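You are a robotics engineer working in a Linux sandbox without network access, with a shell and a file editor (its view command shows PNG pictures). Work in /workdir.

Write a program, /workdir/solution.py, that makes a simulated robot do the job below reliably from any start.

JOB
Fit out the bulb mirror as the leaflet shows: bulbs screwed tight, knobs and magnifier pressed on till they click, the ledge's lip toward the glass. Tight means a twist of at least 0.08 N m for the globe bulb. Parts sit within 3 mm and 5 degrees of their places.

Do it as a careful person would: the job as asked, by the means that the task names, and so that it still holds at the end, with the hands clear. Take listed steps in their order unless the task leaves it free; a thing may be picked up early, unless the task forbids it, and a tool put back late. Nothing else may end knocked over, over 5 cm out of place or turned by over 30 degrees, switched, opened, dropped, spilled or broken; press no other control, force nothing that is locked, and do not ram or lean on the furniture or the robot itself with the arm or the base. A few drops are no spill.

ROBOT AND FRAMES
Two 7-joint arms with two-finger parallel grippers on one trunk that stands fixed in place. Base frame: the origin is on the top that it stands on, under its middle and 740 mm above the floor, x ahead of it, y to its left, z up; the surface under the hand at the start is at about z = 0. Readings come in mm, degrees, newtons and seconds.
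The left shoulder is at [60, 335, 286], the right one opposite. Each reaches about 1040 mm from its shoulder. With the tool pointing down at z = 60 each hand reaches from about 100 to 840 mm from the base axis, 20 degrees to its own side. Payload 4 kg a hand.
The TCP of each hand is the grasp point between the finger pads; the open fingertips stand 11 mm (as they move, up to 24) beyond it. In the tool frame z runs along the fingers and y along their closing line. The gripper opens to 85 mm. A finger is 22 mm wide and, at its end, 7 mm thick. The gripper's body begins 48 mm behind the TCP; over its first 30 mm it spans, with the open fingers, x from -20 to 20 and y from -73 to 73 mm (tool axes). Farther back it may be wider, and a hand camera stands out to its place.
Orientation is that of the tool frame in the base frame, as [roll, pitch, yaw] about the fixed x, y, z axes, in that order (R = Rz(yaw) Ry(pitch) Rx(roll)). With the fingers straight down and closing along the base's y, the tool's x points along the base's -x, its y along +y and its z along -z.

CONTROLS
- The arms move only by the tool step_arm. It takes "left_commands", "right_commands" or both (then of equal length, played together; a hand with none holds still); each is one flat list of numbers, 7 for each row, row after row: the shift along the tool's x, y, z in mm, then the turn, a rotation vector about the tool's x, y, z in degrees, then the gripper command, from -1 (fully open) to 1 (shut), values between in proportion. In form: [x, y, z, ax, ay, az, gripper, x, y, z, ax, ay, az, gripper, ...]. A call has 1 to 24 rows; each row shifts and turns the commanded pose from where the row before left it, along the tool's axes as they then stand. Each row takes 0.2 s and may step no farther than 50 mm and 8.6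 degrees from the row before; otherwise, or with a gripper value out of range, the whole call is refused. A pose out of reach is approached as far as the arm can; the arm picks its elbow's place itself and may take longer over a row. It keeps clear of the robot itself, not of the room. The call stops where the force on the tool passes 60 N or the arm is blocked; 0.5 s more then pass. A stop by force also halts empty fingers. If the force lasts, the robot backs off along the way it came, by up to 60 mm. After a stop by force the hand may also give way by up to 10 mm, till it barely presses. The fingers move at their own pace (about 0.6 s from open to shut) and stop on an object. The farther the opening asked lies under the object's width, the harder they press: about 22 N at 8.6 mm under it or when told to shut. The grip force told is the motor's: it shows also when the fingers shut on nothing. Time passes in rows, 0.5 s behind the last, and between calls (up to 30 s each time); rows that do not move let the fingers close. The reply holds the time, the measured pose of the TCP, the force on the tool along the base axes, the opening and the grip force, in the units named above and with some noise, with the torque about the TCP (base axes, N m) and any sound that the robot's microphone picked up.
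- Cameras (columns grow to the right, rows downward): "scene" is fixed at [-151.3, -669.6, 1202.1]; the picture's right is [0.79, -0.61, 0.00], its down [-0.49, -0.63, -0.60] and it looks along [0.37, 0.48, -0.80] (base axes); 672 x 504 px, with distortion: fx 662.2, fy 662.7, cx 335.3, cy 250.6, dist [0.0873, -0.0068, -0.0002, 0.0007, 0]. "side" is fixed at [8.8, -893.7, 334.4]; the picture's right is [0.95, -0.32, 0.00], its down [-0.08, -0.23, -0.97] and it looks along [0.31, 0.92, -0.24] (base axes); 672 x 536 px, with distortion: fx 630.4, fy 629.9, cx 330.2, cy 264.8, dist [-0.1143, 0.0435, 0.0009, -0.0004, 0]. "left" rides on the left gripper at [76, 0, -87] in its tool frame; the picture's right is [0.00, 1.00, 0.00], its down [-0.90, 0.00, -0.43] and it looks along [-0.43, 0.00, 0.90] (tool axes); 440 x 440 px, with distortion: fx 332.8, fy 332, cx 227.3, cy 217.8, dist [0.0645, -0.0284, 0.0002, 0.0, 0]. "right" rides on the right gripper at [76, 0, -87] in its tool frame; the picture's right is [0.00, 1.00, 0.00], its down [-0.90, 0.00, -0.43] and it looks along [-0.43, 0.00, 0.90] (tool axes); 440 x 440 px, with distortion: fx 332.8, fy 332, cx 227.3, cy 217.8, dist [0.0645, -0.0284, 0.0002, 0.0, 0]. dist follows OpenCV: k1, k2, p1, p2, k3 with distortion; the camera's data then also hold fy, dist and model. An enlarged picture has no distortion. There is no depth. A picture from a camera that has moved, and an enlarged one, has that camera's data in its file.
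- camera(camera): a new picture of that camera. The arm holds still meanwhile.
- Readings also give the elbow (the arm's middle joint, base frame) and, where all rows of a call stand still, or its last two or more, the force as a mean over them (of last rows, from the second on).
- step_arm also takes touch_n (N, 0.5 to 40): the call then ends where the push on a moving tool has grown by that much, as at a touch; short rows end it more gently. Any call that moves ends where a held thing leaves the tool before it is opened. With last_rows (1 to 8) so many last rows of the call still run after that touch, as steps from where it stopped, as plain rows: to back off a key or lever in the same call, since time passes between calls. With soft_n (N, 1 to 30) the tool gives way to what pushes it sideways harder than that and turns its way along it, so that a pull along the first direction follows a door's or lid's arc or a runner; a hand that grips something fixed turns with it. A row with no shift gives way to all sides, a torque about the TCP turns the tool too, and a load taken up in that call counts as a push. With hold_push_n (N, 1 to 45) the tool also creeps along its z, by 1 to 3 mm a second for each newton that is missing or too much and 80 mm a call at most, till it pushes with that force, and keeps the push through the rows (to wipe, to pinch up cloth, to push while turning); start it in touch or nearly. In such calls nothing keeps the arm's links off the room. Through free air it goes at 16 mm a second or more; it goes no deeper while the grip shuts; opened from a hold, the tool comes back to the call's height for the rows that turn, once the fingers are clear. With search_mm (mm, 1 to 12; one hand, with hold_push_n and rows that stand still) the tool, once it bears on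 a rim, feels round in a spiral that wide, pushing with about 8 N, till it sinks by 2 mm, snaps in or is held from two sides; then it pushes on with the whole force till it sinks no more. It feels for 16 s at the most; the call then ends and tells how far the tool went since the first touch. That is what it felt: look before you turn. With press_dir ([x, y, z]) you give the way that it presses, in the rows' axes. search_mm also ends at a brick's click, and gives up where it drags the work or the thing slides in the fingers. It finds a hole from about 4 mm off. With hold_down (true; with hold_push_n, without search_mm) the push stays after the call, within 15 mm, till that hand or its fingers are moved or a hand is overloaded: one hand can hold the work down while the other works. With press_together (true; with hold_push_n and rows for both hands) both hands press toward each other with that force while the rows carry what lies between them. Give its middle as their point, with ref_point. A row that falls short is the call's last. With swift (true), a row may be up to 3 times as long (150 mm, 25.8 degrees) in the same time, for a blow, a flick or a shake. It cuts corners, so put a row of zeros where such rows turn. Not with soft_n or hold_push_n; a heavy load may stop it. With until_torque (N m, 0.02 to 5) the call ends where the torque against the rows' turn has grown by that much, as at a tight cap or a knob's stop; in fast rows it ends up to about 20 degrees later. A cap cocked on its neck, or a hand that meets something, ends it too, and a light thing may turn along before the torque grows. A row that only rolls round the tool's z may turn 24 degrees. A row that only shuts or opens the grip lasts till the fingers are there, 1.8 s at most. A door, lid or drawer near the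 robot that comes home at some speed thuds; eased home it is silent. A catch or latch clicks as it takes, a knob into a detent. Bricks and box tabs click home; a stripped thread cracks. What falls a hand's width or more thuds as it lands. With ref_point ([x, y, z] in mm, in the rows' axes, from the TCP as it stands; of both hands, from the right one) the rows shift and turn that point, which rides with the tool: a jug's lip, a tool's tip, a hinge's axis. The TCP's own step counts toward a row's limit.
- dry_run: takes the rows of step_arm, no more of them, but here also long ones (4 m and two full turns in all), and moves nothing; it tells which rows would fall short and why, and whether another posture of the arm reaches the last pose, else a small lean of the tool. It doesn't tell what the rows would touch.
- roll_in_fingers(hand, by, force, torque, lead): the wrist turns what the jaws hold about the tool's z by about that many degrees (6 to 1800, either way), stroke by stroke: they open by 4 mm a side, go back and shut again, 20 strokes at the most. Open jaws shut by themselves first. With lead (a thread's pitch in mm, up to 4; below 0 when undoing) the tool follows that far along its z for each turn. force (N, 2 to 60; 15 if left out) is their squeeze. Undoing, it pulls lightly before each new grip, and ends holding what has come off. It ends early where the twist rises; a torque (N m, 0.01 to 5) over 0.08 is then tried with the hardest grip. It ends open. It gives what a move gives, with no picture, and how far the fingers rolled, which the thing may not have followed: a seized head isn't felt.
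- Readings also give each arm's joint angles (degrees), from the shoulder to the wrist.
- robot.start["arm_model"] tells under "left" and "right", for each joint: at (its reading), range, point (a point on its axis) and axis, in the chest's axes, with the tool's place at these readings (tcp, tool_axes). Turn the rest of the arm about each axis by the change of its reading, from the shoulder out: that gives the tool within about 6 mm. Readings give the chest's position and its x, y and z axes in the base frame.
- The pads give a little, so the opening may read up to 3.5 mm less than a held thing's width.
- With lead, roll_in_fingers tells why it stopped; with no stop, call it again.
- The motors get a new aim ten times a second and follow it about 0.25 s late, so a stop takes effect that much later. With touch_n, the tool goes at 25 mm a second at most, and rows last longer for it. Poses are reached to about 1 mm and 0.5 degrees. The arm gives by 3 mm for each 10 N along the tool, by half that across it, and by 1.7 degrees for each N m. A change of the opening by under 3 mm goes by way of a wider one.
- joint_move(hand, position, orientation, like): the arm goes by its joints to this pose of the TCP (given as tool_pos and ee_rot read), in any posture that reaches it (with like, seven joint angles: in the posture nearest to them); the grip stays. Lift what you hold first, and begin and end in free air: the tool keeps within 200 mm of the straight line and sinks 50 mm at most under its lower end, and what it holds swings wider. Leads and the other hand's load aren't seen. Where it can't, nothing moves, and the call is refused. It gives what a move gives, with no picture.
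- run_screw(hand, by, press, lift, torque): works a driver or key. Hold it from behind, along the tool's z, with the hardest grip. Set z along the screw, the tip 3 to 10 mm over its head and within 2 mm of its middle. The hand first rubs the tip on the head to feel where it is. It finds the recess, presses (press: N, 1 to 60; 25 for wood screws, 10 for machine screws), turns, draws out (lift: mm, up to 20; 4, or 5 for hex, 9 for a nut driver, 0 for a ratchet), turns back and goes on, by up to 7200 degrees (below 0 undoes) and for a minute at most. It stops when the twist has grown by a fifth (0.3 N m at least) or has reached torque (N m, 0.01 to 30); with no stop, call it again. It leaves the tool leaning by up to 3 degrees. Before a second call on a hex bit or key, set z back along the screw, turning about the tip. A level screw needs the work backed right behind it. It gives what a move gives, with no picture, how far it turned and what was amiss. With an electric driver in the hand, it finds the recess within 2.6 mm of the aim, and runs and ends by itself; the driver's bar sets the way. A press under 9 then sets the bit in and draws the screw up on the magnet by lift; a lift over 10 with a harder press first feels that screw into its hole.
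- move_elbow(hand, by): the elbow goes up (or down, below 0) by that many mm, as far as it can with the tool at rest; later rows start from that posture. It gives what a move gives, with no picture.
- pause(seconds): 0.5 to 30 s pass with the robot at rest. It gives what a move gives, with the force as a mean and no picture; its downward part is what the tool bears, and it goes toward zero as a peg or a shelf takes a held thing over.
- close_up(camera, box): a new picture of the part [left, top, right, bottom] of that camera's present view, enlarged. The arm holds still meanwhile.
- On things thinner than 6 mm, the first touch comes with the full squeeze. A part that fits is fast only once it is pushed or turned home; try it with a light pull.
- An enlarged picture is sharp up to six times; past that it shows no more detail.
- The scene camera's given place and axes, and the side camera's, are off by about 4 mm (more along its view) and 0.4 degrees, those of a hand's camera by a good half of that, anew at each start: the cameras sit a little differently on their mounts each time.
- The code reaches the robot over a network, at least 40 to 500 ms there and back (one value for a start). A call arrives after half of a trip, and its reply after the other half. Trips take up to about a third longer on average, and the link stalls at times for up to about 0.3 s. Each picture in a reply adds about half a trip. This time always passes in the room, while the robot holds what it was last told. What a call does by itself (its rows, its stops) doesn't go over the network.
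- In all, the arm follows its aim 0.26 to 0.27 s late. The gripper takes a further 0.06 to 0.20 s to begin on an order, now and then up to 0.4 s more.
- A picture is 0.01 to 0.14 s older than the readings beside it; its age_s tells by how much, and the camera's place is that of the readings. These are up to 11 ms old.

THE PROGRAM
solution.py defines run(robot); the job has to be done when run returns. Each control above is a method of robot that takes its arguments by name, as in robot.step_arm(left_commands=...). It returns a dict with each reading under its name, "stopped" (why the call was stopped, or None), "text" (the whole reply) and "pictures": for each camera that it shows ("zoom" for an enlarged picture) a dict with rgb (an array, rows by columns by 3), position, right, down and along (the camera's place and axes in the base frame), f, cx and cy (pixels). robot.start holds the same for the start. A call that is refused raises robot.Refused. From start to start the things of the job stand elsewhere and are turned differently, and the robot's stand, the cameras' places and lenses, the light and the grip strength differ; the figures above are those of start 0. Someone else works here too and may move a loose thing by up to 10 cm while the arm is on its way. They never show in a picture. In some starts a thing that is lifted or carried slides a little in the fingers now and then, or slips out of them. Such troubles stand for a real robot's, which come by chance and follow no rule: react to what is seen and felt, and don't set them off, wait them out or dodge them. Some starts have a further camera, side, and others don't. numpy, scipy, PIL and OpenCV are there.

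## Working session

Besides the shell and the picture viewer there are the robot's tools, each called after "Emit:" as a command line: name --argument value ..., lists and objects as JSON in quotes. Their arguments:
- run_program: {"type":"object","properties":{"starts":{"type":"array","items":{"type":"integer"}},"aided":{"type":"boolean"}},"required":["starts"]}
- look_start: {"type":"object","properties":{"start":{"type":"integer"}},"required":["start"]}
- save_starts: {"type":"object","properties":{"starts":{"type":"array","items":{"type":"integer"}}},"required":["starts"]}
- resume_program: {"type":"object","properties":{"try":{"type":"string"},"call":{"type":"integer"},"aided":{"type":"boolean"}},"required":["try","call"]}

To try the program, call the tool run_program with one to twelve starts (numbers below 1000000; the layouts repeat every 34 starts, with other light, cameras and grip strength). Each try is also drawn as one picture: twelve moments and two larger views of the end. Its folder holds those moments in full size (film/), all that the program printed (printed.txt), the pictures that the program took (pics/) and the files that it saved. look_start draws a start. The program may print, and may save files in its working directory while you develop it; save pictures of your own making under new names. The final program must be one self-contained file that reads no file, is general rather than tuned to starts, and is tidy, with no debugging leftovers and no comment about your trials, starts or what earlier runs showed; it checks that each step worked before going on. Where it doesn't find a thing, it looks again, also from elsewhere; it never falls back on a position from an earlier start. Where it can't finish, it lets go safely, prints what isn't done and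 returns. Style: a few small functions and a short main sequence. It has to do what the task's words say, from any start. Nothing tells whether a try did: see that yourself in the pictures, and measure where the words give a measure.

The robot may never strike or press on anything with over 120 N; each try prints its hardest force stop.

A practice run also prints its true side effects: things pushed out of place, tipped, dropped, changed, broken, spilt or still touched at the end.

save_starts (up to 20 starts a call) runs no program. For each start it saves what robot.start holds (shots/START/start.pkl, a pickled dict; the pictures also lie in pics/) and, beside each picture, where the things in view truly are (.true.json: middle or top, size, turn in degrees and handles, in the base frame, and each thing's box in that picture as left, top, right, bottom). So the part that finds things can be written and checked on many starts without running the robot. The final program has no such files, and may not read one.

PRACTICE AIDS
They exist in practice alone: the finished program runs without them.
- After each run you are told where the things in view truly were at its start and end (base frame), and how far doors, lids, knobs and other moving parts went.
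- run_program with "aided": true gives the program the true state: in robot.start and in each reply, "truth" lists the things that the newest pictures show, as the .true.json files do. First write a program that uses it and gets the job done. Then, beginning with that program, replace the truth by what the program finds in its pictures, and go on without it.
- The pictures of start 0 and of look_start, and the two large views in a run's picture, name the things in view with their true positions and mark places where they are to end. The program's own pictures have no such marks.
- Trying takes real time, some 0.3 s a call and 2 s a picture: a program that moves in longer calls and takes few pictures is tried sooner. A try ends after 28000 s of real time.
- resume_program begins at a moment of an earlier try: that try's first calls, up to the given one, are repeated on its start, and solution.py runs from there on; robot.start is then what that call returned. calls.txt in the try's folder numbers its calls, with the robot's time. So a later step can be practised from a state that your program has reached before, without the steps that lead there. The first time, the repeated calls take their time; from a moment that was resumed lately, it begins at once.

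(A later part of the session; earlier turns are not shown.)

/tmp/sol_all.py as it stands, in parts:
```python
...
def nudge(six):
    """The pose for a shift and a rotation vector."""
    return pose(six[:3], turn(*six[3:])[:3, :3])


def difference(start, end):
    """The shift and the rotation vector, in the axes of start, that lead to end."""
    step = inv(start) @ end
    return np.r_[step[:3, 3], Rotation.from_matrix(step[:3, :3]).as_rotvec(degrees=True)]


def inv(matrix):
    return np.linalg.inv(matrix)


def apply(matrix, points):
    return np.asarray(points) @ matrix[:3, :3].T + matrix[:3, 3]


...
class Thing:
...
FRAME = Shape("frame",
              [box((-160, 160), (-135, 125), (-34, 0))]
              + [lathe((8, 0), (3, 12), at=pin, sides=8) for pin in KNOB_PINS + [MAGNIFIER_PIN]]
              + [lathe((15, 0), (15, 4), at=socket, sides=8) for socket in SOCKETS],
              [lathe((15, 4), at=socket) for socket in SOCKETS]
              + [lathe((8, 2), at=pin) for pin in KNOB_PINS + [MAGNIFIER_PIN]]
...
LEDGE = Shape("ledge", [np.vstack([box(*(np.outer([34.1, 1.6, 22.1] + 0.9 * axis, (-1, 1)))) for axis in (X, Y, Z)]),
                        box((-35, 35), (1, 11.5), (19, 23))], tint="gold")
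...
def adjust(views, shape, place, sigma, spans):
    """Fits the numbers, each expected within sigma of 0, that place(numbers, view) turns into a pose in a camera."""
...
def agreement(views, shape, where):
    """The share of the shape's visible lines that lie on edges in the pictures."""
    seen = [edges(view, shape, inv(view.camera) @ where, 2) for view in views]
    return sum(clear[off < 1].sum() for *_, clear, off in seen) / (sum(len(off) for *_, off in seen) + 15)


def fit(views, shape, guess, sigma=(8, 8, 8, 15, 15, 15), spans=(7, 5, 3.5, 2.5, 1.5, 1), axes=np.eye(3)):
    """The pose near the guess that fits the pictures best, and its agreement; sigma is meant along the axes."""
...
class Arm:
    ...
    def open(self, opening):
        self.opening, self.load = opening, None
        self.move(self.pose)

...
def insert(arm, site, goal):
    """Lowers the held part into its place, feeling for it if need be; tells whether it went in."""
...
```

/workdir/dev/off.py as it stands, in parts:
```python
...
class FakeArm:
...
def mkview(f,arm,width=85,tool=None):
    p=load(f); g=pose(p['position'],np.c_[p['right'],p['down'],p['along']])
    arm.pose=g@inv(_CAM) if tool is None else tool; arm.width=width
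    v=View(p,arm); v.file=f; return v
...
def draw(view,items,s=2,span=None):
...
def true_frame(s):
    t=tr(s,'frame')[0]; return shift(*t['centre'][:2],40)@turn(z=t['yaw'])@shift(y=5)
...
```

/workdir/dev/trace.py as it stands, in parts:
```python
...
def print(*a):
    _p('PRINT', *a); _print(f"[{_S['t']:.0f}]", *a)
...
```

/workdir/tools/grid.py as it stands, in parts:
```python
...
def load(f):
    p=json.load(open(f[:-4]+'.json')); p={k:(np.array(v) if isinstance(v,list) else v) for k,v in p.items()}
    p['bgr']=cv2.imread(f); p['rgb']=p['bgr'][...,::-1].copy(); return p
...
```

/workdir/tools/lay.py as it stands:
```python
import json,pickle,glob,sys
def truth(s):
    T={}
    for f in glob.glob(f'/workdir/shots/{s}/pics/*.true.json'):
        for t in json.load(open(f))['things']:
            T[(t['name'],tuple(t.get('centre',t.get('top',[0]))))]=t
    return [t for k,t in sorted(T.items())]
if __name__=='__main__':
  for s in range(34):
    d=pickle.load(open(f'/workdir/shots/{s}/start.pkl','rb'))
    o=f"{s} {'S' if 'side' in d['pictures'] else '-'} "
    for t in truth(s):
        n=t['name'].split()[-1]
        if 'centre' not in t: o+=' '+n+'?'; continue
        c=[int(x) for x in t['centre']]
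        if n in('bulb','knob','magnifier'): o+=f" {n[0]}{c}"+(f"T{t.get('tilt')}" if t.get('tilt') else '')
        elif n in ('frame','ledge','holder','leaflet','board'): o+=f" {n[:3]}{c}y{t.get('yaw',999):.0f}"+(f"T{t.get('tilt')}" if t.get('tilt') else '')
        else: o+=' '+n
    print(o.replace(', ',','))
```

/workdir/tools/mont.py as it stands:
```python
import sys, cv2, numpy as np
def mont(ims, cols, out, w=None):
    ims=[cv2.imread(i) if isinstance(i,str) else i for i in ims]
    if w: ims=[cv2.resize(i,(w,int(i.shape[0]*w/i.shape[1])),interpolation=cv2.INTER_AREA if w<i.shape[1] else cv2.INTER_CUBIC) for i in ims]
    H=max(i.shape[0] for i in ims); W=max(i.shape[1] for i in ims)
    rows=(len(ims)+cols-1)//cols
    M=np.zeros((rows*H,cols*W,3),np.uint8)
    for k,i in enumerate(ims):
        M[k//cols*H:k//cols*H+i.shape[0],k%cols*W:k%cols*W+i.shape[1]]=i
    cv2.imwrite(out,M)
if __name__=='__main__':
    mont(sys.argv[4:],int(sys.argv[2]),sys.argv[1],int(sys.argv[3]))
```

```bash
cd /workdir; cat > dev/t10.py <<'EOF'
exec(open('/workdir/dev/off.py').read())
import pickle,functools
@functools.lru_cache(None)
def fits(run): return pickle.load(open(f'/workdir/runs/{run}/trace.pkl','rb'))
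@functools.lru_cache(None)
def picmap(run):
    fs=sorted(glob.glob(f'/workdir/runs/{run}/pics/*_zoom.png'),key=lambda f:int(os.path.basename(f).split('_')[0]))
    return dict(zip(sorted(fits(run)['views']),fs))
def view_n(run,n,mount=None,arm=None):
    d=fits(run)['views'][n]; a=arm or FakeArm(d['side'])
    if arm is None: a.mount=d['mount'] if mount is None else mount
    v=mkview(picmap(run)[n],a,d['width'],d['tool']); v.truth=d['truth']; v.n=n; return v
def views_for(run,F): return [view_n(run,n,mount) for n,tool,mount,side,width in F['views']]
def grid(ims,cols,size,out='v/a.png'):
    ims=[cv2.resize(i,(size,size),interpolation=cv2.INTER_AREA) for i in ims]
    while len(ims)%cols: ims.append(np.zeros_like(ims[0]))
    cv2.imwrite(out,np.vstack([np.hstack(ims[j:j+cols]) for j in range(0,len(ims),cols)]))
EOF
cat > /tmp/a.py <<'EOF'
exec(open('/workdir/dev/t10.py').read())
ims=[]
for run in ('013_start11','013_start4'):
    for F in fits(run)['fits']:
        if F['by']=='refit_load' and F['shape']=='ledge' and F['views'][0][4]<20:
            v=views_for(run,F)[0]
            print(run,F['n'],v.free.shape,v.f)
            ims+= [draw(v,[],2), draw(v,[(LEDGE,F['guess'])],2,4), draw(v,[(LEDGE,F['where'])],2,1)]
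            break
grid(ims,3,620)
EOF
python3 /tmp/a.py
```

```text
013_start11 112 (440, 440) 598.1
013_start4 294 (440, 440) 600.7
```

View /workdir/v/a.png

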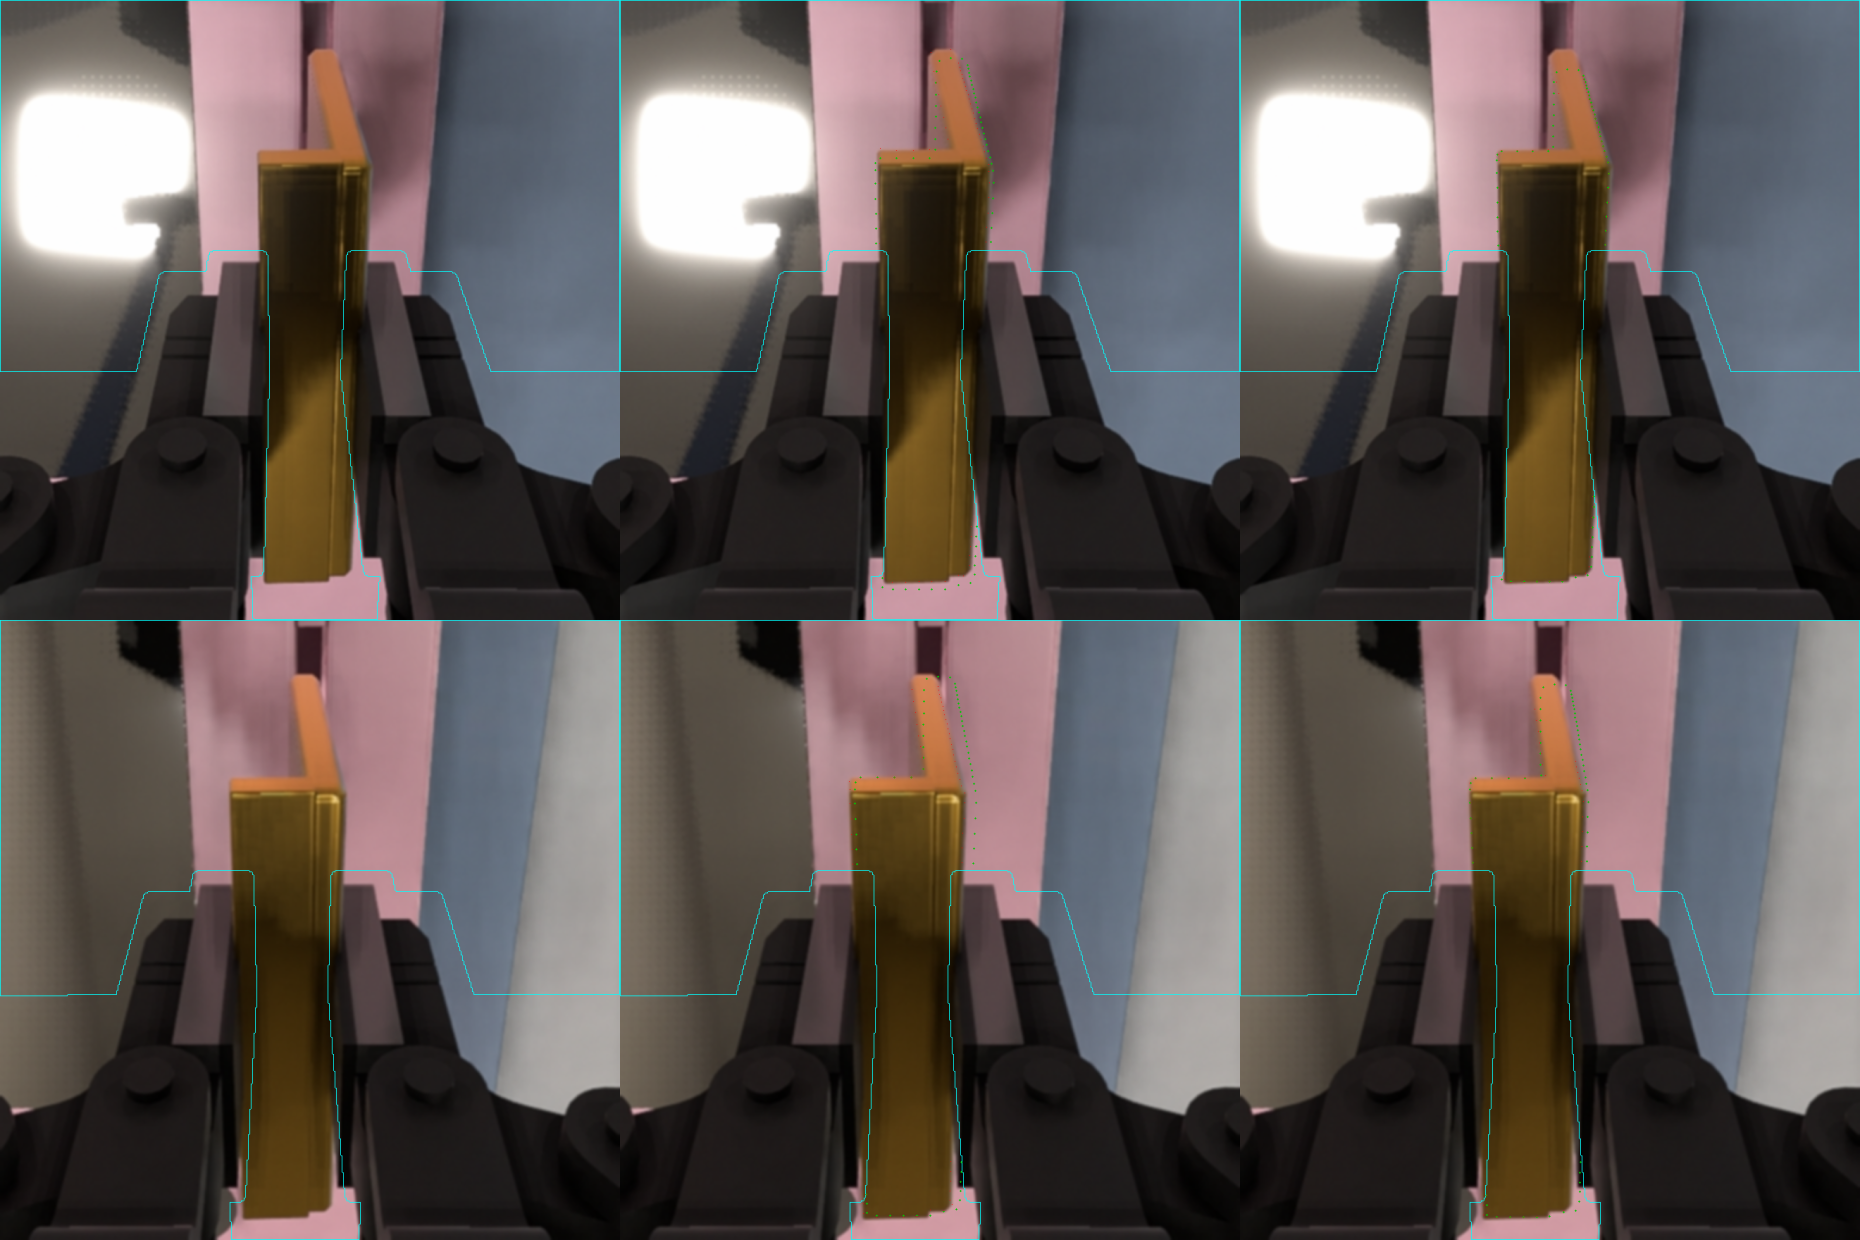

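```bash
cd /workdir; python3 - <<'EOF'
import sys; sys.path.insert(0,'tools')
from lay import truth
for s in range(34):
    T=truth(s)
    print(s,[ (t['name'][-5:],t['centre'][2]) for t in T if t['name'].endswith(('frame','board'))], [(t['centre'],t['yaw'],t['tilt'],t['size']) for t in T if t['name'].endswith('ledge')])
EOF
cat > /tmp/a.py <<'EOF'
exec(open('/workdir/dev/t10.py').read())
def cal(views, frame, zs):
    arms = list(dict.fromkeys(view.arm for view in views))
    def place(numbers, view):
        mount = numbers[6 + 6 * arms.index(view.arm):][:6]
        return inv(view.given @ nudge(mount)) @ frame.pose @ nudge(numbers[:6])
    sigma = [9,9,zs,0.1,0.1,9] + [3, 3, 4, 0.4, 0.4, 0.4] * len(arms)
    numbers = adjust(views, FRAME, place, sigma, (7, 5, 3, 2, 1.2, 1, 0.8,.8,.8)).reshape(-1, 6)
    frame.pose = frame.pose @ nudge(numbers[0])
    for arm, mount in zip(arms, numbers[1:]): arm.mount = mount
for run,s in (('013_start11',11),('013_start4',4),('013_start31',31)):
  for zs in (9,0.02):
    D=fits(run); arms={k:FakeArm(k) for k in('left','right')}
    V=[view_n(run,n,arm=arms[D['views'][n]['side']]) for n in sorted(D['views'])[:18]]
    fr=Thing(FRAME,true_frame(s)); cal(V,fr,zs)
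    print(run,zs,fr.centre,[a.mount for a in arms.values()], agreement(V,FRAME,fr.pose))
    for F in D['fits']:
        if F['by']=='refit_load' and F['shape']=='ledge' and F['views'][0][4]<20:
            v=view_n(run,F['n'],arm=arms[F['views'][0][3]])
            w,ag=fit([v],LEDGE,F['guess'],sigma=(3,1,3,2,6,1),axes=v.tool[:3,:3])
            t=[t for t in v.truth if t['name'].endswith('ledge')][0]
            print('   ',F['n'],ag,difference(F['guess'],w),apply(w,(0,4.5,0))-t['centre'],apply(F['guess'],(0,4.5,0))-t['centre'],t['tilt'])
            break
EOF
python3 /tmp/a.py
```

```text
0 [('board', 8.0), ('frame', 28.0)] [([402.0, -296.0, 9.0], 71.0, 78, [70.0, 14.0, 46.0])]
1 [('board', 8.0), ('frame', 29.0)] [([272.0, -139.0, 13.0], -5.0, 90, [70.0, 14.0, 46.0])]
2 [('board', 8.0), ('frame', 28.0)] [([488.0, -164.0, 13.0], -29.0, 90, [70.0, 14.0, 46.0])]
3 [('board', 8.0), ('frame', 29.0)] [([208.0, -448.0, 13.0], 109.0, 90, [70.0, 14.0, 46.0])]
4 [('board', 8.0), ('frame', 29.0)] [([224.0, -388.0, 13.0], 73.0, 90, [70.0, 14.0, 46.0])]
5 [('board', 8.0), ('frame', 28.0)] [([140.0, -211.0, 12.0], -122.0, 98, [70.0, 14.0, 46.0])]
6 [('board', 8.0), ('frame', 29.0)] [([243.0, -196.0, 13.0], -179.0, 90, [70.0, 14.0, 46.0])]
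7 [('board', 8.0), ('frame', 29.0)] [([184.0, -225.0, 12.0], -4.0, 91, [70.0, 14.0, 46.0])]
8 [('board', 8.0), ('frame', 29.0)] [([276.0, -395.0, 13.0], 58.0, 90, [70.0, 14.0, 46.0])]
9 [('board', 8.0), ('frame', 28.0)] [([315.0, -309.0, 13.0], -131.0, 90, [70.0, 14.0, 46.0])]
10 [('board', 8.0), ('frame', 29.0)] [([344.0, -296.0, 13.0], -105.0, 90, [70.0, 14.0, 46.0])]
11 [('board', 8.0), ('frame', 29.0)] [([336.0, -337.0, 13.0], 82.0, 90, [70.0, 14.0, 46.0])]
12 [('board', 8.0), ('frame', 29.0)] [([178.0, -242.0, 11.0], 71.0, 83, [70.0, 14.0, 46.0])]
13 [('board', 8.0), ('frame', 29.0)] [([413.0, -211.0, 13.0], -54.0, 90, [70.0, 14.0, 46.0])]
14 [('board', 8.0), ('frame', 28.0)] [([215.0, -349.0, 13.0], 55.0, 90, [70.0, 14.0, 46.0])]
15 [('board', 8.0), ('frame', 29.0)] [([294.0, -421.0, 13.0], -2.0, 90, [70.0, 14.0, 46.0])]
16 [('board', 8.0), ('frame', 28.0)] [([519.0, -371.0, 13.0], -95.0, 90, [70.0, 14.0, 46.0])]
17 [('board', 8.0), ('frame', 29.0)] [([247.0, -487.0, 13.0], -10.0, 90, [70.0, 14.0, 46.0])]
18 [('board', 8.0), ('frame', 29.0)] [([334.0, -406.0, 13.0], 146.0, 90, [70.0, 14.0, 46.0])]
19 [('board', 8.0), ('frame', 29.0)] [([338.0, -316.0, 13.0], -46.0, 90, [70.0, 14.0, 46.0])]
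20 [('board', 8.0), ('frame', 29.0)] [([376.0, -463.0, 13.0], 74.0, 90, [70.0, 14.0, 46.0])]
21 [('board', 8.0), ('frame', 29.0)] [([211.0, -407.0, 13.0], 164.0, 90, [70.0, 14.0, 46.0])]
22 [('board', 8.0), ('frame', 29.0)] [([503.0, -274.0, 11.0], 118.0, 96, [70.0, 14.0, 46.0])]
23 [('board', 8.0), ('frame', 28.0)] [([427.0, -445.0, 13.0], 138.0, 90, [70.0, 14.0, 46.0])]
24 [('board', 8.0), ('frame', 29.0)] [([559.0, -267.0, 10.0], -44.0, 86, [70.0, 14.0, 46.0])]
25 [('board', 8.0), ('frame', 29.0)] [([198.0, -189.0, 13.0], 89.0, 90, [70.0, 14.0, 46.0])]
26 [('board', 8.0), ('frame', 28.0)] [([218.0, -238.0, 13.0], -70.0, 90, [70.0, 14.0, 46.0])]
27 [('board', 8.0), ('frame', 29.0)] [([209.0, -190.0, 13.0], -86.0, 90, [70.0, 14.0, 46.0])]
28 [('board', 8.0), ('frame', 29.0)] [([272.0, -475.0, 13.0], 95.0, 90, [70.0, 14.0, 46.0])]
29 [('board', 8.0), ('frame', 29.0)] [([187.0, -286.0, 12.0], 23.0, 87, [70.0, 14.0, 46.0])]
30 [('board', 8.0), ('frame', 29.0)] [([259.0, -411.0, 13.0], 60.0, 90, [70.0, 14.0, 46.0])]
31 [('board', 8.0), ('frame', 29.0)] [([450.0, -493.0, 13.0], -112.0, 90, [70.0, 14.0, 46.0])]
32 [('board', 8.0), ('frame', 29.0)] [([513.0, -336.0, 13.0], 151.0, 90, [70.0, 14.0, 46.0])]
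33 [('board', 8.0), ('frame', 29.0)] [([509.0, -208.0, 13.0], -50.0, 90, [70.0, 14.0, 46.0])]
013_start11 9 [300.3   11.69  39.44] [array([-3.88,  1.97,  1.49, -0.17, -0.11, -0.05]), array([ 0.75,  1.4 , -3.16, -0.03,  0.18, -0.  ])] 0.89318776
    112 0.67829746 [ 0.02  0.99 -1.62  1.28  0.44 -0.22] [-0.6  -0.37 -1.87] [-0.5  -1.35 -0.35] 1
013_start11 0.02 [300.3   11.69  40.  ] [array([-3.85,  2.51,  1.03, -0.13, -0.11, -0.05]), array([ 0.73,  1.92, -3.59,  0.01,  0.18, -0.  ])] 0.89249396
    112 0.67824346 [-0.21  0.99 -1.    1.27  0.44 -0.22] [-0.82 -0.41 -1.26] [-0.5  -1.35 -0.35] 1
013_start4 9 [363.65 -95.6   41.15] [array([-0.56,  2.5 ,  1.72, -0.13, -0.2 ,  0.16]), array([-0.4 ,  2.36,  3.04,  0.05,  0.01, -0.05])] 0.86482376
    294 0.6666654 [-3.53  1.26 -1.28  1.08  2.83 -0.22] [ 0.78  3.55 -2.48] [-0.5   0.06 -1.27] 2
013_start4 0.02 [363.68 -95.63  40.  ] [array([-0.58,  1.6 ,  2.69, -0.17, -0.19,  0.16]), array([-0.41,  1.18,  4.  , -0.03,  0.01, -0.05])] 0.86338365
    294 0.66342807 [-3.    1.31 -2.24  1.18  2.68 -0.22] [ 0.82  3.02 -3.44] [-0.5   0.06 -1.27] 2
013_start31 9 [362.97 -93.57  37.96] [array([-2.98, -0.82,  1.83, -0.21,  0.15,  0.2 ]), array([ 3.41, -4.62,  0.19, -0.45,  0.16,  0.09])] 0.8785502
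013_start31 0.02 [362.94 -93.6   40.  ] [array([-2.88,  1.09,  0.2 , -0.08,  0.13,  0.2 ]), array([ 3.41, -2.74, -1.44, -0.34,  0.15,  0.09])] 0.8787808
```

```bash
cd /workdir; grep -v "^    #" runs/013_start11/log.txt | grep -v "^  work\|^  leafl\|^  mount" | cut -c1-200 | sed -n '/t=1636/,$p' | grep -v "^  bulb" | head -90; sed -n 112,124p runs/013_start11/log.txt | cut -c1-260; grep -n "#72[0-9] " runs/013_start11/log.txt | cut -c1-260
```

```text
> insert t=1636 #875 [317.7,-90.4,83.8]z[0.02,-0.03,-1.00]
< insert cpu 0.0 in=False off=[-1.4,-1.1,5.6]
  fit[refit_load] ag=0.70 d=[0.9,-0.2,0.9,0.4,-3.2,0.0] ledge [314.7,-95.5,99.4]z[-0.05,-0.01,1.00] T3.2 true [319.0, -89.0, 106.0] yaw 8.0 T7 err [-4.9,-2.0,-6.5]
  fit[refit_frame] ag=0.79 d=[-0.2,-0.2,-0.0,0.0,0.0,0.0] frame [300.4,11.5,39.3]z[-0.00,-0.00,1.00] T0.1 true [300.0, 7.0, 29.0] yaw 8.0 T0 err [1.1,-0.4,-0.7]
> insert t=1648 #884 [318.7,-90.1,82.7]z[-0.04,-0.04,-1.00]
< insert cpu 0.0 in=False off=[-1.2,-1.6,6.8]
< place TROUBLE the ledge does not go in
< fit_out TROUBLE the ledge does not go in
PRINT Looking again, as the ledge does not go in.
> clear_hands t=1656 #891 
> set_down t=1659 #893 
> survey t=1681 #902 
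< survey cpu 55.4 
  frame [300.6,11.8,39.7]z[-0.00,0.00,1.00] yaw 7.5
  knob [452.5,-294.6,15.4]z[-0.06,0.02,1.00] yaw 99.1
  knob [176.9,-249.7,16.4]z[-0.08,-0.06,1.00] yaw 74.8
  magnifier [271.1,-328.6,14.3]z[-0.03,-0.11,0.99] yaw 2.9
  ledge [297.3,-175.4,12.0]z[-0.14,0.96,0.23] yaw 8.4
> fit_out t=1815 #979 the ledge
> inspect t=1815 #979 [297.3,-175.4,12.0]z[-0.14,0.96,0.23]
< inspect cpu 2.6 ledge [297.6,-174.9,13.3]z[-0.14,0.96,0.23] T77.0 true [296.0, -173.0, 9.0] yaw 8.0 T78 err [1.4,-0.9,-0.1]
> plan t=1866 #990 
< plan cpu 0.5 ['r 0.4 lean3 rel80 hand', 'r 0.9 lean13 rel90 hand']
> pick_up t=1866 #990 
  agreement[pick_up] 0.86 ledge [297.6,-174.9,13.3]z[-0.14,0.96,0.23] T77.0 true [296.0, -173.0, 9.0] yaw 8.0 T78 err [1.4,-0.9,-0.1]
> hand_over t=1882 #1000 
  fit[refit_load] ag=0.75 d=[0.3,0.5,-0.0,-0.2,-0.4,-0.2] ledge [297.3,-174.1,72.8]z[-0.15,0.96,0.22] T77.2 true [297.0, -173.0, 69.0] yaw 8.0 T78 err [0.2,-0.1,-0.6]
  fit[refit_load] ag=0.73 d=[0.4,1.1,-0.8,-0.8,-0.2,-0.4] ledge [390.1,-1.9,199.6]z[-0.01,0.65,0.76] T40.9 true [389.0, 1.0, 199.0] yaw 0.0 T41 err [1.1,0.5,-2.3]
> place t=1902 #1014 
  fit[refit_load] ag=0.67 d=[-2.3,0.1,-0.8,0.6,2.3,0.1] ledge [312.3,-98.1,97.4]z[0.04,-0.00,1.00] T2.1 true [313.0, -93.0, 100.0] yaw 7.0 T1 err [-1.3,-0.6,-2.5]
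  fit[refit_frame] ag=0.82 d=[-0.1,-0.3,-0.1,0.0,0.0,0.1] frame [300.6,11.4,39.6]z[-0.00,0.00,1.00] T0.0 true [300.0, 7.0, 29.0] yaw 8.0 T0 err [1.3,-0.5,-0.4]
> insert t=1915 #1022 [316.1,-91.5,75.1]z[0.04,-0.01,-1.00]
< insert cpu 0.0 in=False off=[-6.5,-1.0,3.7]
  fit[refit_load] ag=0.65 d=[-0.1,-0.2,-2.5,0.7,-7.4,-0.0] ledge [314.3,-96.4,93.9]z[-0.12,-0.03,0.99] T7.2 true [318.0, -90.0, 100.0] yaw 7.0 T11 err [-4.2,-1.9,-6.0]
  fit[refit_frame] ag=0.76 d=[0.0,-0.0,-0.0,0.0,0.0,0.0] frame [300.7,11.4,39.6]z[-0.00,0.00,1.00] T0.0 true [301.0, 7.0, 29.0] yaw 8.0 T0 err [0.3,-0.6,-0.4]
> insert t=1933 #1033 [320.1,-90.4,77.0]z[-0.09,-0.04,-1.00]
< insert cpu 0.0 in=False off=[-2.1,-1.2,6.8]
  fit[refit_load] ag=0.67 d=[0.6,-0.1,0.7,0.3,-2.9,0.0] ledge [315.5,-96.9,97.5]z[-0.05,-0.02,1.00] T2.8 true [320.0, -91.0, 103.0] yaw 8.0 T6 err [-5.1,-1.5,-5.4]
  fit[refit_frame] ag=0.83 d=[0.1,0.1,-0.0,0.0,0.0,-0.1] frame [300.7,11.5,39.5]z[-0.00,-0.00,1.00] T0.0 true [301.0, 7.0, 29.0] yaw 8.0 T0 err [0.4,-0.5,-0.5]
> insert t=1944 #1042 [320.7,-90.0,76.0]z[-0.14,-0.05,-0.99]
< insert cpu 0.0 in=False off=[-1.0,-1.7,7.8]
  fit[refit_load] ag=0.61 d=[-0.4,0.0,-0.8,0.0,-1.6,0.0] ledge [314.7,-96.2,96.8]z[-0.03,-0.00,1.00] T1.6 true [320.0, -89.0, 103.0] yaw 8.0 T5 err [-5.9,-2.7,-6.2]
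  fit[refit_frame] ag=0.82 d=[0.1,0.1,-0.1,0.0,0.0,-0.0] frame [300.8,11.6,39.4]z[-0.00,-0.00,1.00] T0.0 true [301.0, 7.0, 29.0] yaw 8.0 T0 err [0.4,-0.4,-0.6]
> insert t=1955 #1051 [321.9,-89.9,76.5]z[-0.16,-0.06,-0.98]
< insert cpu 0.0 in=False off=[-1.1,-0.9,6.6]
< place TROUBLE the ledge does not go in
< fit_out TROUBLE the ledge does not go in
PRINT Looking again, as the ledge does not go in.
> clear_hands t=1966 #1060 
> set_down t=1968 #1062 
> survey t=1990 #1071 
< survey cpu 60.8 
  frame [300.8,11.6,39.9]z[-0.00,-0.00,1.00] yaw 7.6
  knob [176.9,-250.7,16.3]z[-0.03,-0.06,1.00] yaw 171.5
  knob [452.5,-294.7,15.7]z[0.00,0.08,1.00] yaw 172.6
  magnifier [271.3,-329.0,14.9]z[-0.02,-0.09,1.00] yaw 2.3
  ledge [297.6,-170.0,14.8]z[0.12,-0.96,-0.26] yaw -172.7
> fit_out t=2127 #1148 the ledge
> inspect t=2127 #1148 [297.6,-170.0,14.8]z[0.12,-0.96,-0.26]
< inspect cpu 3.3 ledge [297.4,-170.1,13.5]z[-0.13,0.97,0.22] T77.2 true [296.0, -169.0, 9.0] yaw 8.0 T78 err [1.3,-0.1,0.1]
> plan t=2178 #1159 
< plan cpu 0.7 ['r 0.4 lean3 rel80 hand', 'r 0.9 lean13 rel90 hand']
> pick_up t=2178 #1159 
  agreement[pick_up] 0.85 ledge [297.4,-170.1,13.5]z[-0.13,0.97,0.22] T77.2 true [296.0, -169.0, 9.0] yaw 8.0 T78 err [1.3,-0.1,0.1]
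> hand_over t=2194 #1169 
  fit[refit_load] ag=0.81 d=[0.4,1.0,-2.6,-0.9,0.4,-0.8] ledge [298.5,-171.5,71.9]z[-0.12,0.97,0.21] T78.1 true [298.0, -170.0, 69.0] yaw 6.0 T78 err [0.5,-0.6,-1.5]
  fit[refit_load] ag=0.75 d=[0.1,0.3,-0.3,0.2,0.1,-0.1] ledge [389.8,-1.6,200.5]z[-0.01,0.64,0.77] T39.8 true [389.0, 2.0, 199.0] yaw 0.0 T40 err [0.8,-0.1,-1.4]
> place t=2216 #1184 
  fit[refit_load] ag=0.56 d=[-1.6,0.0,0.5,0.7,1.8,0.3] ledge [316.4,-96.4,96.0]z[0.03,-0.01,1.00] T1.7 true [316.0, -91.0, 97.0] yaw 8.0 T2 err [-0.3,-0.9,-0.9]
  fit[refit_frame] ag=0.79 d=[-0.1,-0.4,-0.0,0.0,0.0,0.0] frame [300.7,11.2,39.9]z[-0.00,-0.00,1.00] T0.0 true [301.0, 7.0, 29.0] yaw 8.0 T0 err [0.4,-0.7,-0.1]
> insert t=2229 #1192 [315.5,-91.9,74.3]z[0.04,-0.01,-1.00]
< insert cpu 0.0 in=False off=[-5.7,-2.2,4.7]
  fit[refit_load] ag=0.46 d=[-1.2,0.0,-2.0,-0.2,-0.0,0.1] ledge [313.4,-97.3,95.6]z[0.00,0.00,1.00] T0.2 true [317.0, -91.0, 95.0] yaw 8.0 T8 err [-4.2,-1.8,0.6]
  fit[refit_frame] ag=0.78 d=[-0.2,0.3,-0.1,0.0,0.0,-0.0] frame [300.5,11.5,39.8]z[-0.00,-0.00,1.00] T0.0 true [301.0, 7.0, 29.0] yaw 8.0 T0 err [0.2,-0.5,-0.2]
> insert t=2246 #1204 [316.6,-91.6,76.1]z[0.04,-0.00,-1.00]
< insert cpu 0.0 in=False off=[-1.6,-0.4,10.2]
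  fit[refit_load] ag=0.52 d=[0.2,-0.1,-1.6,-0.1,-2.9,-0.4] ledge [315.0,-97.7,96.8]z[-0.05,-0.00,1.00] T2.7 true [319.0, -92.0, 98.0] yaw 7.0 T10 err [-4.5,-1.2,-1.2]
  fit[refit_frame] ag=0.78 d=[0.2,0.0,-0.0,0.0,0.0,0.0] frame [300.8,11.5,39.8]z[-0.00,-0.00,1.00] T0.0 true [301.0, 7.0, 29.0] yaw 8.0 T0 err [0.4,-0.4,-0.2]
> insert t=2257 #1213 [318.1,-91.4,77.6]z[-0.02,-0.01,-1.00]
< insert cpu 0.0 in=False off=[-1.5,-1.2,8.4]
  fit[refit_load] ag=0.62 d=[0.7,-0.1,-4.4,0.6,-6.8,-0.0] ledge [314.3,-97.3,93.8]z[-0.11,-0.02,0.99] T6.5 true [319.0, -91.0, 100.0] yaw 8.0 T10 err [-5.3,-1.9,-6.2]
  fit[refit_frame] ag=0.82 d=[0.2,0.1,-0.2,0.0,-0.0,-0.1] frame [300.9,11.7,39.6]z[-0.00,-0.00,1.00] T0.0 true [301.0, 7.0, 29.0] yaw 8.0 T0 err [0.6,-0.3,-0.4]
> insert t=2271 #1226 [321.4,-90.4,81.1]z[-0.13,-0.03,-0.99]
< insert cpu 0.0 in=False off=[-0.7,-1.3,7.4]
< place TROUBLE the ledge does not go in
< fit_out TROUBLE the ledge does not go in
PRINT Looking again, as the ledge does not go in.
> clear_hands t=2284 #1238 
> set_down t=2286 #1240 
> survey t=2308 #1249 
    #112 231.6 l close  p=[314.4,-92.0,124.6] r=[179.5,0.5,7.4] F=[0.1,0.1,0.2] w=13.3 J=[53,36,-8,92,6,52,-71] 
  fit[refit_load] ag=0.65 d=[-2.7,0.2,-4.4,0.2,3.0,-0.3] ledge [311.4,-97.0,93.3]z[0.05,0.01,1.00] T3.2 true [314.0, -91.0, 98.0] yaw 7.0 T1 err [-3.1,-1.6,-4.7]
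    #113 231.6 l close  p=[314.4,-92.0,124.6] r=[179.5,0.5,7.4] F=[0.1,0.1,0.2] w=13.3 J=[53,36,-8,92,6,52,-71] 
  fit[refit_frame] ag=0.81 d=[-0.0,0.2,-0.2,0.0,-0.0,-0.0] frame [300.2,11.9,39.2]z[-0.00,-0.00,1.00] T0.0 true [300.0, 7.0, 29.0] yaw 8.0 T0 err [0.9,-0.1,-0.8]
> insert t=232 #113 [315.6,-91.5,78.1]z[0.05,0.00,-1.00]
    #114 233.0 l step_2  p=[315.7,-90.8,96.1] r=[179.9,-2.5,7.4] F=[-0.2,0.3,0.2] w=13.3 J=[56,38,-6,95,8,46,-74] 
    #115 233.8 l step_1  p=[315.6,-91.7,96.1] r=[179.8,-3.0,7.4] F=[0.5,0.4,-0.3] w=13.3 J=[57,38,-6,95,9,46,-75] 
    #116 235.4 l step_7 {'touch_n': 4} p=[316.8,-91.8,87.2] r=[179.4,-2.9,7.7] F=[0.1,-1.9,0.4] w=13.3 J=[56,38,-6,96,9,44,-75] ["stopped in row 5 (left hand): the force on the tool changed by as much as was asked; the commanded pose now lies on the row's line
    #117 237.2 l step_6 {'hold_push_n': 10} p=[315.8,-91.9,85.7] r=[179.3,-3.3,7.6] F=[-2.8,-0.3,9.2] w=13.3 J=[57,38,-5,96,9,44,-75] 
< insert cpu 0.0 in=False off=[0.2,-0.4,7.6]
    #118 238.8 l step_4  p=[316.6,-91.8,109.9] r=[179.4,-2.8,7.6] F=[-0.6,0.1,0.8] w=13.3 J=[56,36,-6,95,8,48,-74] 
    #120 242.4 l step_12  p=[315.1,-88.1,129.7] r=[179.8,-2.4,7.6] F=[-0.2,-1.0,0.1] w=13.3 J=[56,35,-6,94,7,51,-73] 
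    #121 242.4 l close  p=[315.1,-88.1,129.7] r=[179.8,-2.4,7.6] F=[-0.2,-1.0,0.1] w=13.3 J=[56,35,-6,94,7,51,-73] 
771:    #720 1354.2 l joint  p=[289.9,530.1,300.3] r=[-179.9,-0.3,35.0] F=[-0.2,0.4,0.3] w=85.3 J=[-2,-1,39,108,0,72,6] 
772:    #722 1357.4 r step_11  p=[292.5,-211.3,97.7] r=[-179.7,-3.6,89.1] F=[0.1,0.1,-0.6] w=85.1 J=[4,18,-23,137,9,25,56] 
773:    #723 1357.4 r close  p=[292.5,-211.3,97.7] r=[-179.7,-3.6,89.1] F=[0.1,0.1,-0.6] w=85.1 J=[4,18,-23,137,9,25,56] 
775:    #724 1358.4 r step_1  p=[292.4,-211.2,98.0] r=[-179.9,-3.6,89.2] F=[-0.8,-0.2,0.3] w=85.1 J=[4,18,-23,138,9,25,55] 
776:    #725 1359.2 r step_1  p=[292.6,-211.5,69.2] r=[-179.4,-3.1,89.2] F=[0.2,0.2,0.1] w=85.1 J=[8,23,-18,139,13,18,51] 
777:    #726 1361.4 r step_8 {'touch_n': 4} p=[291.3,-210.9,33.7] r=[180.0,-3.7,89.2] F=[-0.8,-0.7,-1.3] w=85.1 J=[14,30,-11,142,17,7,48] 
778:    #727 1362.2 r step_1  p=[291.5,-210.8,29.3] r=[-179.5,-3.2,89.2] F=[-0.3,0.0,-0.2] w=85.1 J=[15,31,-10,142,17,8,48] 
779:    #728 1364.0 r step_1  p=[291.6,-210.9,29.8] r=[-179.3,-3.2,89.2] F=[-0.7,-0.1,0.4] w=69.9 J=[15,31,-11,141,17,8,48] 
780:    #729 1366.2 r step_5  p=[290.7,-210.2,88.2] r=[-179.7,-3.1,89.2] F=[-0.3,-0.5,-0.2] w=0.0 J=[6,20,-22,138,11,23,52] ['stopped in row 5 (right hand): the held thing left the tool; the commanded pose is now the measured one']
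784:> clear_hands t=1366 #729 
```

```bash
cd /workdir; awk '/^> insert/,/^< insert/' runs/013_start4/log.txt | cut -c1-420 | sed 's/J=\[[^]]*\]//' | head -70; grep -n "check\]" runs/013_start4/log.txt runs/013_start11/log.txt | cut -c1-220
```

```text
> insert t=566 #295 [259.1,-97.2,75.1]z[0.01,-0.02,-1.00]
    #296 567.2 l step_3  p=[258.8,-97.4,95.3] r=[-179.4,-1.0,-90.7] F=[-0.2,0.7,0.1] w=13.0  
    #297 568.0 l step_1  p=[258.7,-96.5,93.9] r=[-179.8,-1.4,-90.7] F=[0.0,0.8,-0.1] w=13.0  
    #298 568.9 l step_1  p=[260.1,-97.1,94.3] r=[-179.7,-1.5,-90.7] F=[0.6,-0.1,0.7] w=13.0  
    #299 569.6 l step_1  p=[258.1,-97.2,93.9] r=[-179.7,-1.4,-91.2] F=[-0.3,0.4,0.0] w=13.0  
    #300 570.5 l step_1  p=[259.7,-96.9,92.2] r=[-179.7,-1.5,-90.6] F=[0.4,1.0,0.4] w=13.0  
    #301 571.3 l step_1  p=[259.2,-97.8,94.2] r=[-179.7,-1.5,-90.7] F=[-1.2,0.5,-0.3] w=13.0  
    #302 572.0 l step_1  p=[259.3,-97.8,94.2] r=[-179.4,-1.0,-90.7] F=[1.1,1.4,-0.6] w=13.0  
    #303 572.9 l step_1  p=[258.5,-97.0,93.4] r=[-179.7,-1.5,-91.2] F=[-0.1,-0.1,-0.6] w=13.0  
    #304 573.7 l step_1  p=[259.2,-97.6,93.4] r=[-179.7,-1.5,-90.7] F=[1.3,-0.4,-0.1] w=13.0  
    #305 575.0 l step_8 {'touch_n': 4} p=[259.2,-97.3,89.9] r=[-179.7,-1.4,-90.7] F=[0.3,-0.8,0.8] w=13.0  ["stopped in row 4 (left hand): the force on the tool changed by as much as was asked; the commanded pose now lies on the row's line,as far along as th"]
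    #306 582.4 l step_6 {'hold_push_n': 9,'search_mm': 4} p=[258.6,-96.0,72.7] r=[178.0,-1.2,-89.6] F=[-0.8,0.0,1.9] w=13.0  ['the left tool went since the first touch: [-0.7,1.5,-16.8]','stopped in row 6 (left hand): it sank and bears again,or is held from two sides; the commanded pose is now the measured one']
    #307 584.2 l step_6 {'hold_push_n': 10} p=[258.8,-96.0,72.5] r=[177.8,-1.3,-89.7] F=[-1.5,2.4,10.0] w=13.0  
< insert cpu 0.1 in=True off=[-0.3,1.2,-2.6]
> insert t=655 #347 [254.9,-19.7,68.5]z[-0.01,-0.01,-1.00]
    #348 656.9 r step_3  p=[254.6,-19.9,81.4] r=[179.9,0.7,55.3] F=[0.2,0.8,0.2] w=28.1  
    #349 658.8 r step_5 {'touch_n': 4} p=[255.1,-18.8,70.2] r=[-179.4,0.4,55.3] F=[0.8,1.4,-1.4] w=28.1  ['heard: snap',"stopped in row 5 (right hand): the force on the tool changed by as much as was asked; the commanded pose now lies on the row's line,as far along as t"]
    #350 660.6 r step_6 {'hold_push_n': 10} p=[255.1,-18.7,70.2] r=[-179.5,0.6,55.3] F=[-0.4,0.6,9.3] w=28.1  
< insert cpu 0.0 in=True off=[0.2,1.0,1.7]
> insert t=724 #388 [255.7,-170.0,69.2]z[0.00,-0.00,-1.00]
    #389 725.6 l step_3  p=[255.8,-167.7,83.1] r=[-179.5,-0.1,-125.3] F=[0.2,-0.6,0.1] w=27.7  
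    #390 726.4 l step_1  p=[255.2,-168.4,82.8] r=[-180.0,-0.1,-124.9] F=[0.1,0.6,-0.4] w=27.7  
    #391 727.2 l step_1  p=[255.3,-169.8,81.5] r=[-180.0,-0.1,-124.9] F=[0.2,-0.8,0.5] w=27.7  
    #392 728.5 l step_5 {'touch_n': 4} p=[255.3,-170.4,79.0] r=[-179.9,-0.2,-124.9] F=[-0.1,0.5,1.3] w=27.7  ["stopped in row 4 (left hand): the force on the tool changed by as much as was asked; the commanded pose now lies on the row's line,as far along as th"]
    #393 731.6 l step_6 {'hold_push_n': 9,'search_mm': 4} p=[254.2,-169.6,70.8] r=[-179.7,-0.3,-124.8] F=[-0.4,-0.2,0.3] w=27.7  ['the left tool went since the first touch: [-0.9,0.8,-7.9]','heard: snap','stopped in row 6 (left hand): it sank and bears again,or is held from two sides; the commanded pose is now the measured one']
    #394 733.4 l step_6 {'hold_push_n': 10} p=[254.2,-169.7,70.8] r=[-179.6,-0.2,-124.8] F=[-0.4,2.7,8.8] w=27.7  
< insert cpu 0.0 in=True off=[-1.5,0.3,1.6]
> insert t=787 #427 [427.8,-149.6,65.8]z[-0.00,0.00,-1.00]
    #428 788.2 r step_3  p=[426.9,-150.3,80.4] r=[179.8,0.0,-14.8] F=[-0.4,-0.1,-0.4] w=53.8  
    #429 789.0 r step_1  p=[428.3,-149.7,79.3] r=[179.9,0.5,-15.3] F=[-0.4,-0.6,0.6] w=53.8  
    #430 790.9 r step_5 {'touch_n': 4} p=[428.1,-150.1,66.3] r=[180.0,0.2,-14.8] F=[1.0,1.4,-3.3] w=53.8  ['heard: snap',"stopped in row 5 (right hand): the force on the tool changed by as much as was asked; the commanded pose now lies on the row's line,as far along as t"]
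    #431 792.7 r step_6 {'hold_push_n': 10} p=[428.1,-150.1,66.3] r=[-179.9,0.3,-14.8] F=[-3.2,0.1,11.4] w=53.8  
< insert cpu 0.0 in=True off=[0.3,-0.5,0.5]
> insert t=858 #467 [368.8,28.6,84.5]z[-0.00,-0.01,-1.00]
    #468 859.0 l step_2  p=[366.4,28.9,107.8] r=[179.7,-0.2,-60.1] F=[0.6,0.8,-0.5] w=38.2  
    #469 859.8 l step_1  p=[368.8,28.4,108.1] r=[179.7,-0.2,-60.1] F=[0.0,-0.3,0.3] w=38.2  
    #470 862.0 l step_7 {'touch_n': 4} p=[368.6,28.9,92.7] r=[179.7,-0.2,-60.1] F=[0.1,-0.3,1.1] w=38.2  ["stopped in row 7 (left hand): the force on the tool changed by as much as was asked; the commanded pose now lies on the row's line,as far along as th"]
    #471 863.9 l step_6 {'hold_push_n': 10} p=[368.7,29.0,92.7] r=[179.6,-0.3,-59.7] F=[-1.9,1.6,8.0] w=38.2  
< insert cpu 0.0 in=True off=[-0.1,0.4,8.2]
> insert t=1065 #534 [288.4,28.1,84.0]z[-0.03,-0.09,-1.00]
    #535 1066.5 l step_3  p=[287.9,29.9,106.1] r=[179.8,-5.5,-104.6] F=[0.6,0.2,-0.5] w=37.8  
    #536 1067.4 l step_1  p=[288.6,27.8,106.4] r=[179.8,-5.4,-104.5] F=[0.2,0.4,0.6] w=37.8  
    #537 1068.7 l step_6 {'touch_n': 4} p=[289.0,27.5,102.8] r=[179.9,-5.5,-105.0] F=[0.3,0.0,0.0] w=37.8  ["stopped in row 4 (left hand): the force on the tool changed by as much as was asked; the commanded pose now lies on the row's line,as far along as th"]
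    #538 1074.1 l step_6 {'hold_push_n': 9,'search_mm': 4} p=[288.0,30.1,92.1] r=[179.5,-3.5,-104.7] F=[0.4,-3.4,-2.3] w=37.8  ['the left tool went since the first touch: [-0.7,2.6,-10.7]','stopped in row 6 (left hand): it sank and bears again,or is held from two sides; the commanded pose is now the measured one']
    #539 1075.9 l step_6 {'hold_push_n': 10} p=[288.0,30.1,92.0] r=[179.5,-3.6,-104.7] F=[-0.2,-0.6,9.9] w=37.8  
< insert cpu 0.0 in=True off=[-0.4,2.0,8.0]
> insert t=1295 #610 [449.3,30.8,84.3]z[-0.00,-0.00,-1.00]
    #611 1296.3 r step_3  p=[449.5,28.8,107.0] r=[180.0,0.3,44.8] F=[-0.4,0.1,-0.4] w=39.3  
    #612 1297.1 r step_1  p=[449.0,30.2,107.8] r=[180.0,0.3,44.8] F=[0.4,0.8,0.8] w=39.3  
    #613 1297.9 r step_1  p=[449.7,31.0,107.6] r=[180.0,0.3,44.8] F=[-0.2,-0.9,-1.2] w=39.3  
    #614 1299.8 r step_6 {'touch_n': 4} p=[448.5,30.5,91.8] r=[179.6,-0.1,44.7] F=[0.5,1.2,0.0] w=39.3  ["stopped in row 6 (right hand): the force on the tool changed by as much as was asked; the commanded pose now lies on the row's line,as far along as t"]
    #615 1301.6 r step_6 {'hold_push_n': 10} p=[448.5,30.5,91.8] r=[179.6,-0.1,44.8] F=[-2.1,-2.1,8.9] w=39.3  
< insert cpu 0.0 in=True off=[-0.8,-0.3,7.5]
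> insert t=1520 #685 [367.7,-218.7,84.2]z[0.01,-0.03,-1.00]
    #686 1521.3 l step_3  p=[366.6,-216.9,107.5] r=[179.6,-1.4,-60.2] F=[-0.1,-0.4,0.4] w=39.2  
    #687 1522.1 l step_1  p=[366.9,-218.4,105.7] r=[179.6,-1.4,-60.3] F=[0.0,0.8,0.0] w=39.2  
    #688 1522.9 l step_1  p=[366.3,-219.4,106.7] r=[179.6,-1.4,-60.2] F=[-0.1,0.0,0.0] w=39.2  
    #689 1523.7 l step_1  p=[367.7,-218.5,107.9] r=[179.2,-1.7,-60.2] F=[0.1,0.1,-0.3] w=39.2  
    #690 1525.4 l step_7 {'touch_n': 4} p=[367.7,-218.9,100.4] r=[179.1,-1.5,-60.2] F=[-2.0,0.8,0.7] w=39.2  ["stopped in row 5 (left hand): the force on the tool changed by as much as was asked; the commanded pose now lies on the row's line,as far along as th"]
    #691 1527.2 l step_6 {'hold_push_n': 10} p=[367.4,-218.3,91.9] r=[178.8,-1.5,-60.3] F=[-3.2,5.4,8.2] w=39.2  
< insert cpu 0.0 in=True off=[-0.3,0.4,7.7]
> insert t=1754 #765 [287.0,-218.7,84.6]z[0.02,-0.02,-1.00]
    #766 1756.5 r step_3  p=[286.1,-218.9,108.0] r=[179.7,-1.8,-34.7] F=[0.2,-0.2,-0.1] w=38.9  
    #767 1757.3 r step_1  p=[286.5,-218.0,106.6] r=[179.7,-1.8,-34.7] F=[0.2,-0.5,0.6] w=38.9  
    #768 1758.1 r step_1  p=[287.7,-218.1,108.0] r=[179.2,-1.9,-34.7] F=[0.7,0.0,0.1] w=38.9  
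    #769 1758.9 r step_1  p=[287.5,-218.5,107.7] r=[179.7,-1.8,-34.7] F=[-0.2,-0.1,-0.3] w=38.9  
    #770 1759.7 r step_1  p=[287.5,-218.4,107.5] r=[179.7,-1.8,-34.7] F=[-0.4,-0.5,-0.1] w=38.9  
    #771 1760.5 r step_1  p=[286.9,-219.5,107.3] r=[179.7,-1.8,-34.7] F=[0.3,-0.1,-0.6] w=38.9  
    #772 1761.3 r step_1  p=[287.0,-219.3,107.2] r=[179.2,-1.9,-34.7] F=[0.0,0.3,0.3] w=38.9  
    #773 1762.1 r step_1  p=[287.4,-218.7,107.2] r=[179.7,-1.8,-34.7] F=[1.3,-0.5,0.3] w=38.9  
runs/013_start4/log.txt:330:  fit[check] ag=0.49 d=[0.4,0.2,-0.8,0.2,-0.1,0.8] ledge [255.3,-95.8,46.0]z[-0.00,0.00,1.00] T0.3 true [259.0, -95.0, 47.0] yaw -90.0 T0 err [0.8,-0.8,-0.9]
runs/013_start4/log.txt:381:  fit[check] ag=0.81 d=[0.3,-0.0,-0.2,0.0,0.3,0.7] knob [254.9,-20.4,51.4]z[-0.00,-0.00,1.00] T0.1 true [254.0, -20.0, 52.0] yaw 15.0 T0 err [0.9,-0.4,-0.6]
runs/013_start4/log.txt:434:  fit[check] ag=0.80 d=[-0.6,-0.4,-0.1,-0.3,-0.2,-0.3] knob [254.9,-170.6,51.2]z[0.00,0.00,1.00] T0.3 true [254.0, -170.0, 52.0] yaw 5.0 T0 err [0.9,-0.6,-0.8]
runs/013_start4/log.txt:480:  fit[check] ag=0.90 d=[0.2,-0.3,0.1,-0.2,-0.1,-0.4] magnifier [428.7,-150.5,51.0]z[0.00,0.00,1.00] T0.2 true [428.0, -150.0, 51.0] yaw -64.0 T0 err [0.7,-0.5,0.0]
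runs/013_start4/log.txt:562:  fit[check] ag=0.70 d=[0.3,-0.2,0.7,-0.1,-0.2,-0.0] bulb [368.4,29.1,75.7]z[0.00,0.00,1.00] T0.2 true [368.0, 30.0, 59.0] yaw 78.0 T0 err [0.4,-1.0,0.7]
runs/013_start4/log.txt:644:  fit[check] ag=0.74 d=[-1.4,0.2,0.3,-0.0,-0.0,0.0] bulb [289.1,30.2,75.6]z[-0.00,0.00,1.00] T0.1 true [288.0, 31.0, 59.0] yaw -146.0 T0 err [1.1,-0.8,0.6]
runs/013_start4/log.txt:731:  fit[check] ag=0.71 d=[0.7,-0.6,-0.8,0.1,-0.0,0.0] bulb [448.9,29.7,74.9]z[-0.00,0.00,1.00] T0.2 true [448.0, 30.0, 59.0] yaw -76.0 T0 err [0.9,-0.3,-0.1]
runs/013_start4/log.txt:814:  fit[check] ag=0.71 d=[0.1,-0.4,0.2,-0.1,0.0,-0.0] bulb [368.5,-220.1,75.3]z[-0.00,0.00,1.00] T0.1 true [368.0, -220.0, 59.0] yaw 147.0 T0 err [0.5,-0.1,0.3]
runs/013_start4/log.txt:903:  fit[check] ag=0.70 d=[-0.4,-0.9,-0.0,-0.1,-0.1,0.0] bulb [288.0,-219.8,75.1]z[-0.00,0.00,1.00] T0.1 true [287.0, -219.0, 59.0] yaw -159.0 T0 err [1.0,-0.8,0.1]
runs/013_start4/log.txt:993:  fit[check] ag=0.71 d=[-0.2,-0.2,-0.1,0.0,0.1,0.0] bulb [448.3,-220.4,75.2]z[-0.00,-0.00,1.00] T0.1 true [448.0, -220.0, 59.0] yaw -157.0 T0 err [0.3,-0.4,0.2]
runs/013_start11/log.txt:1864:  fit[check] ag=0.50 d=[0.6,-0.5,0.7,-6.4,-2.4,-2.3] ledge [315.9,-97.1,47.5]z[-0.06,0.11,0.99] T6.8 true [314.0, -91.0, 47.0] yaw 8.0 T1 err [1.5,-1.7,-0.0]
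```

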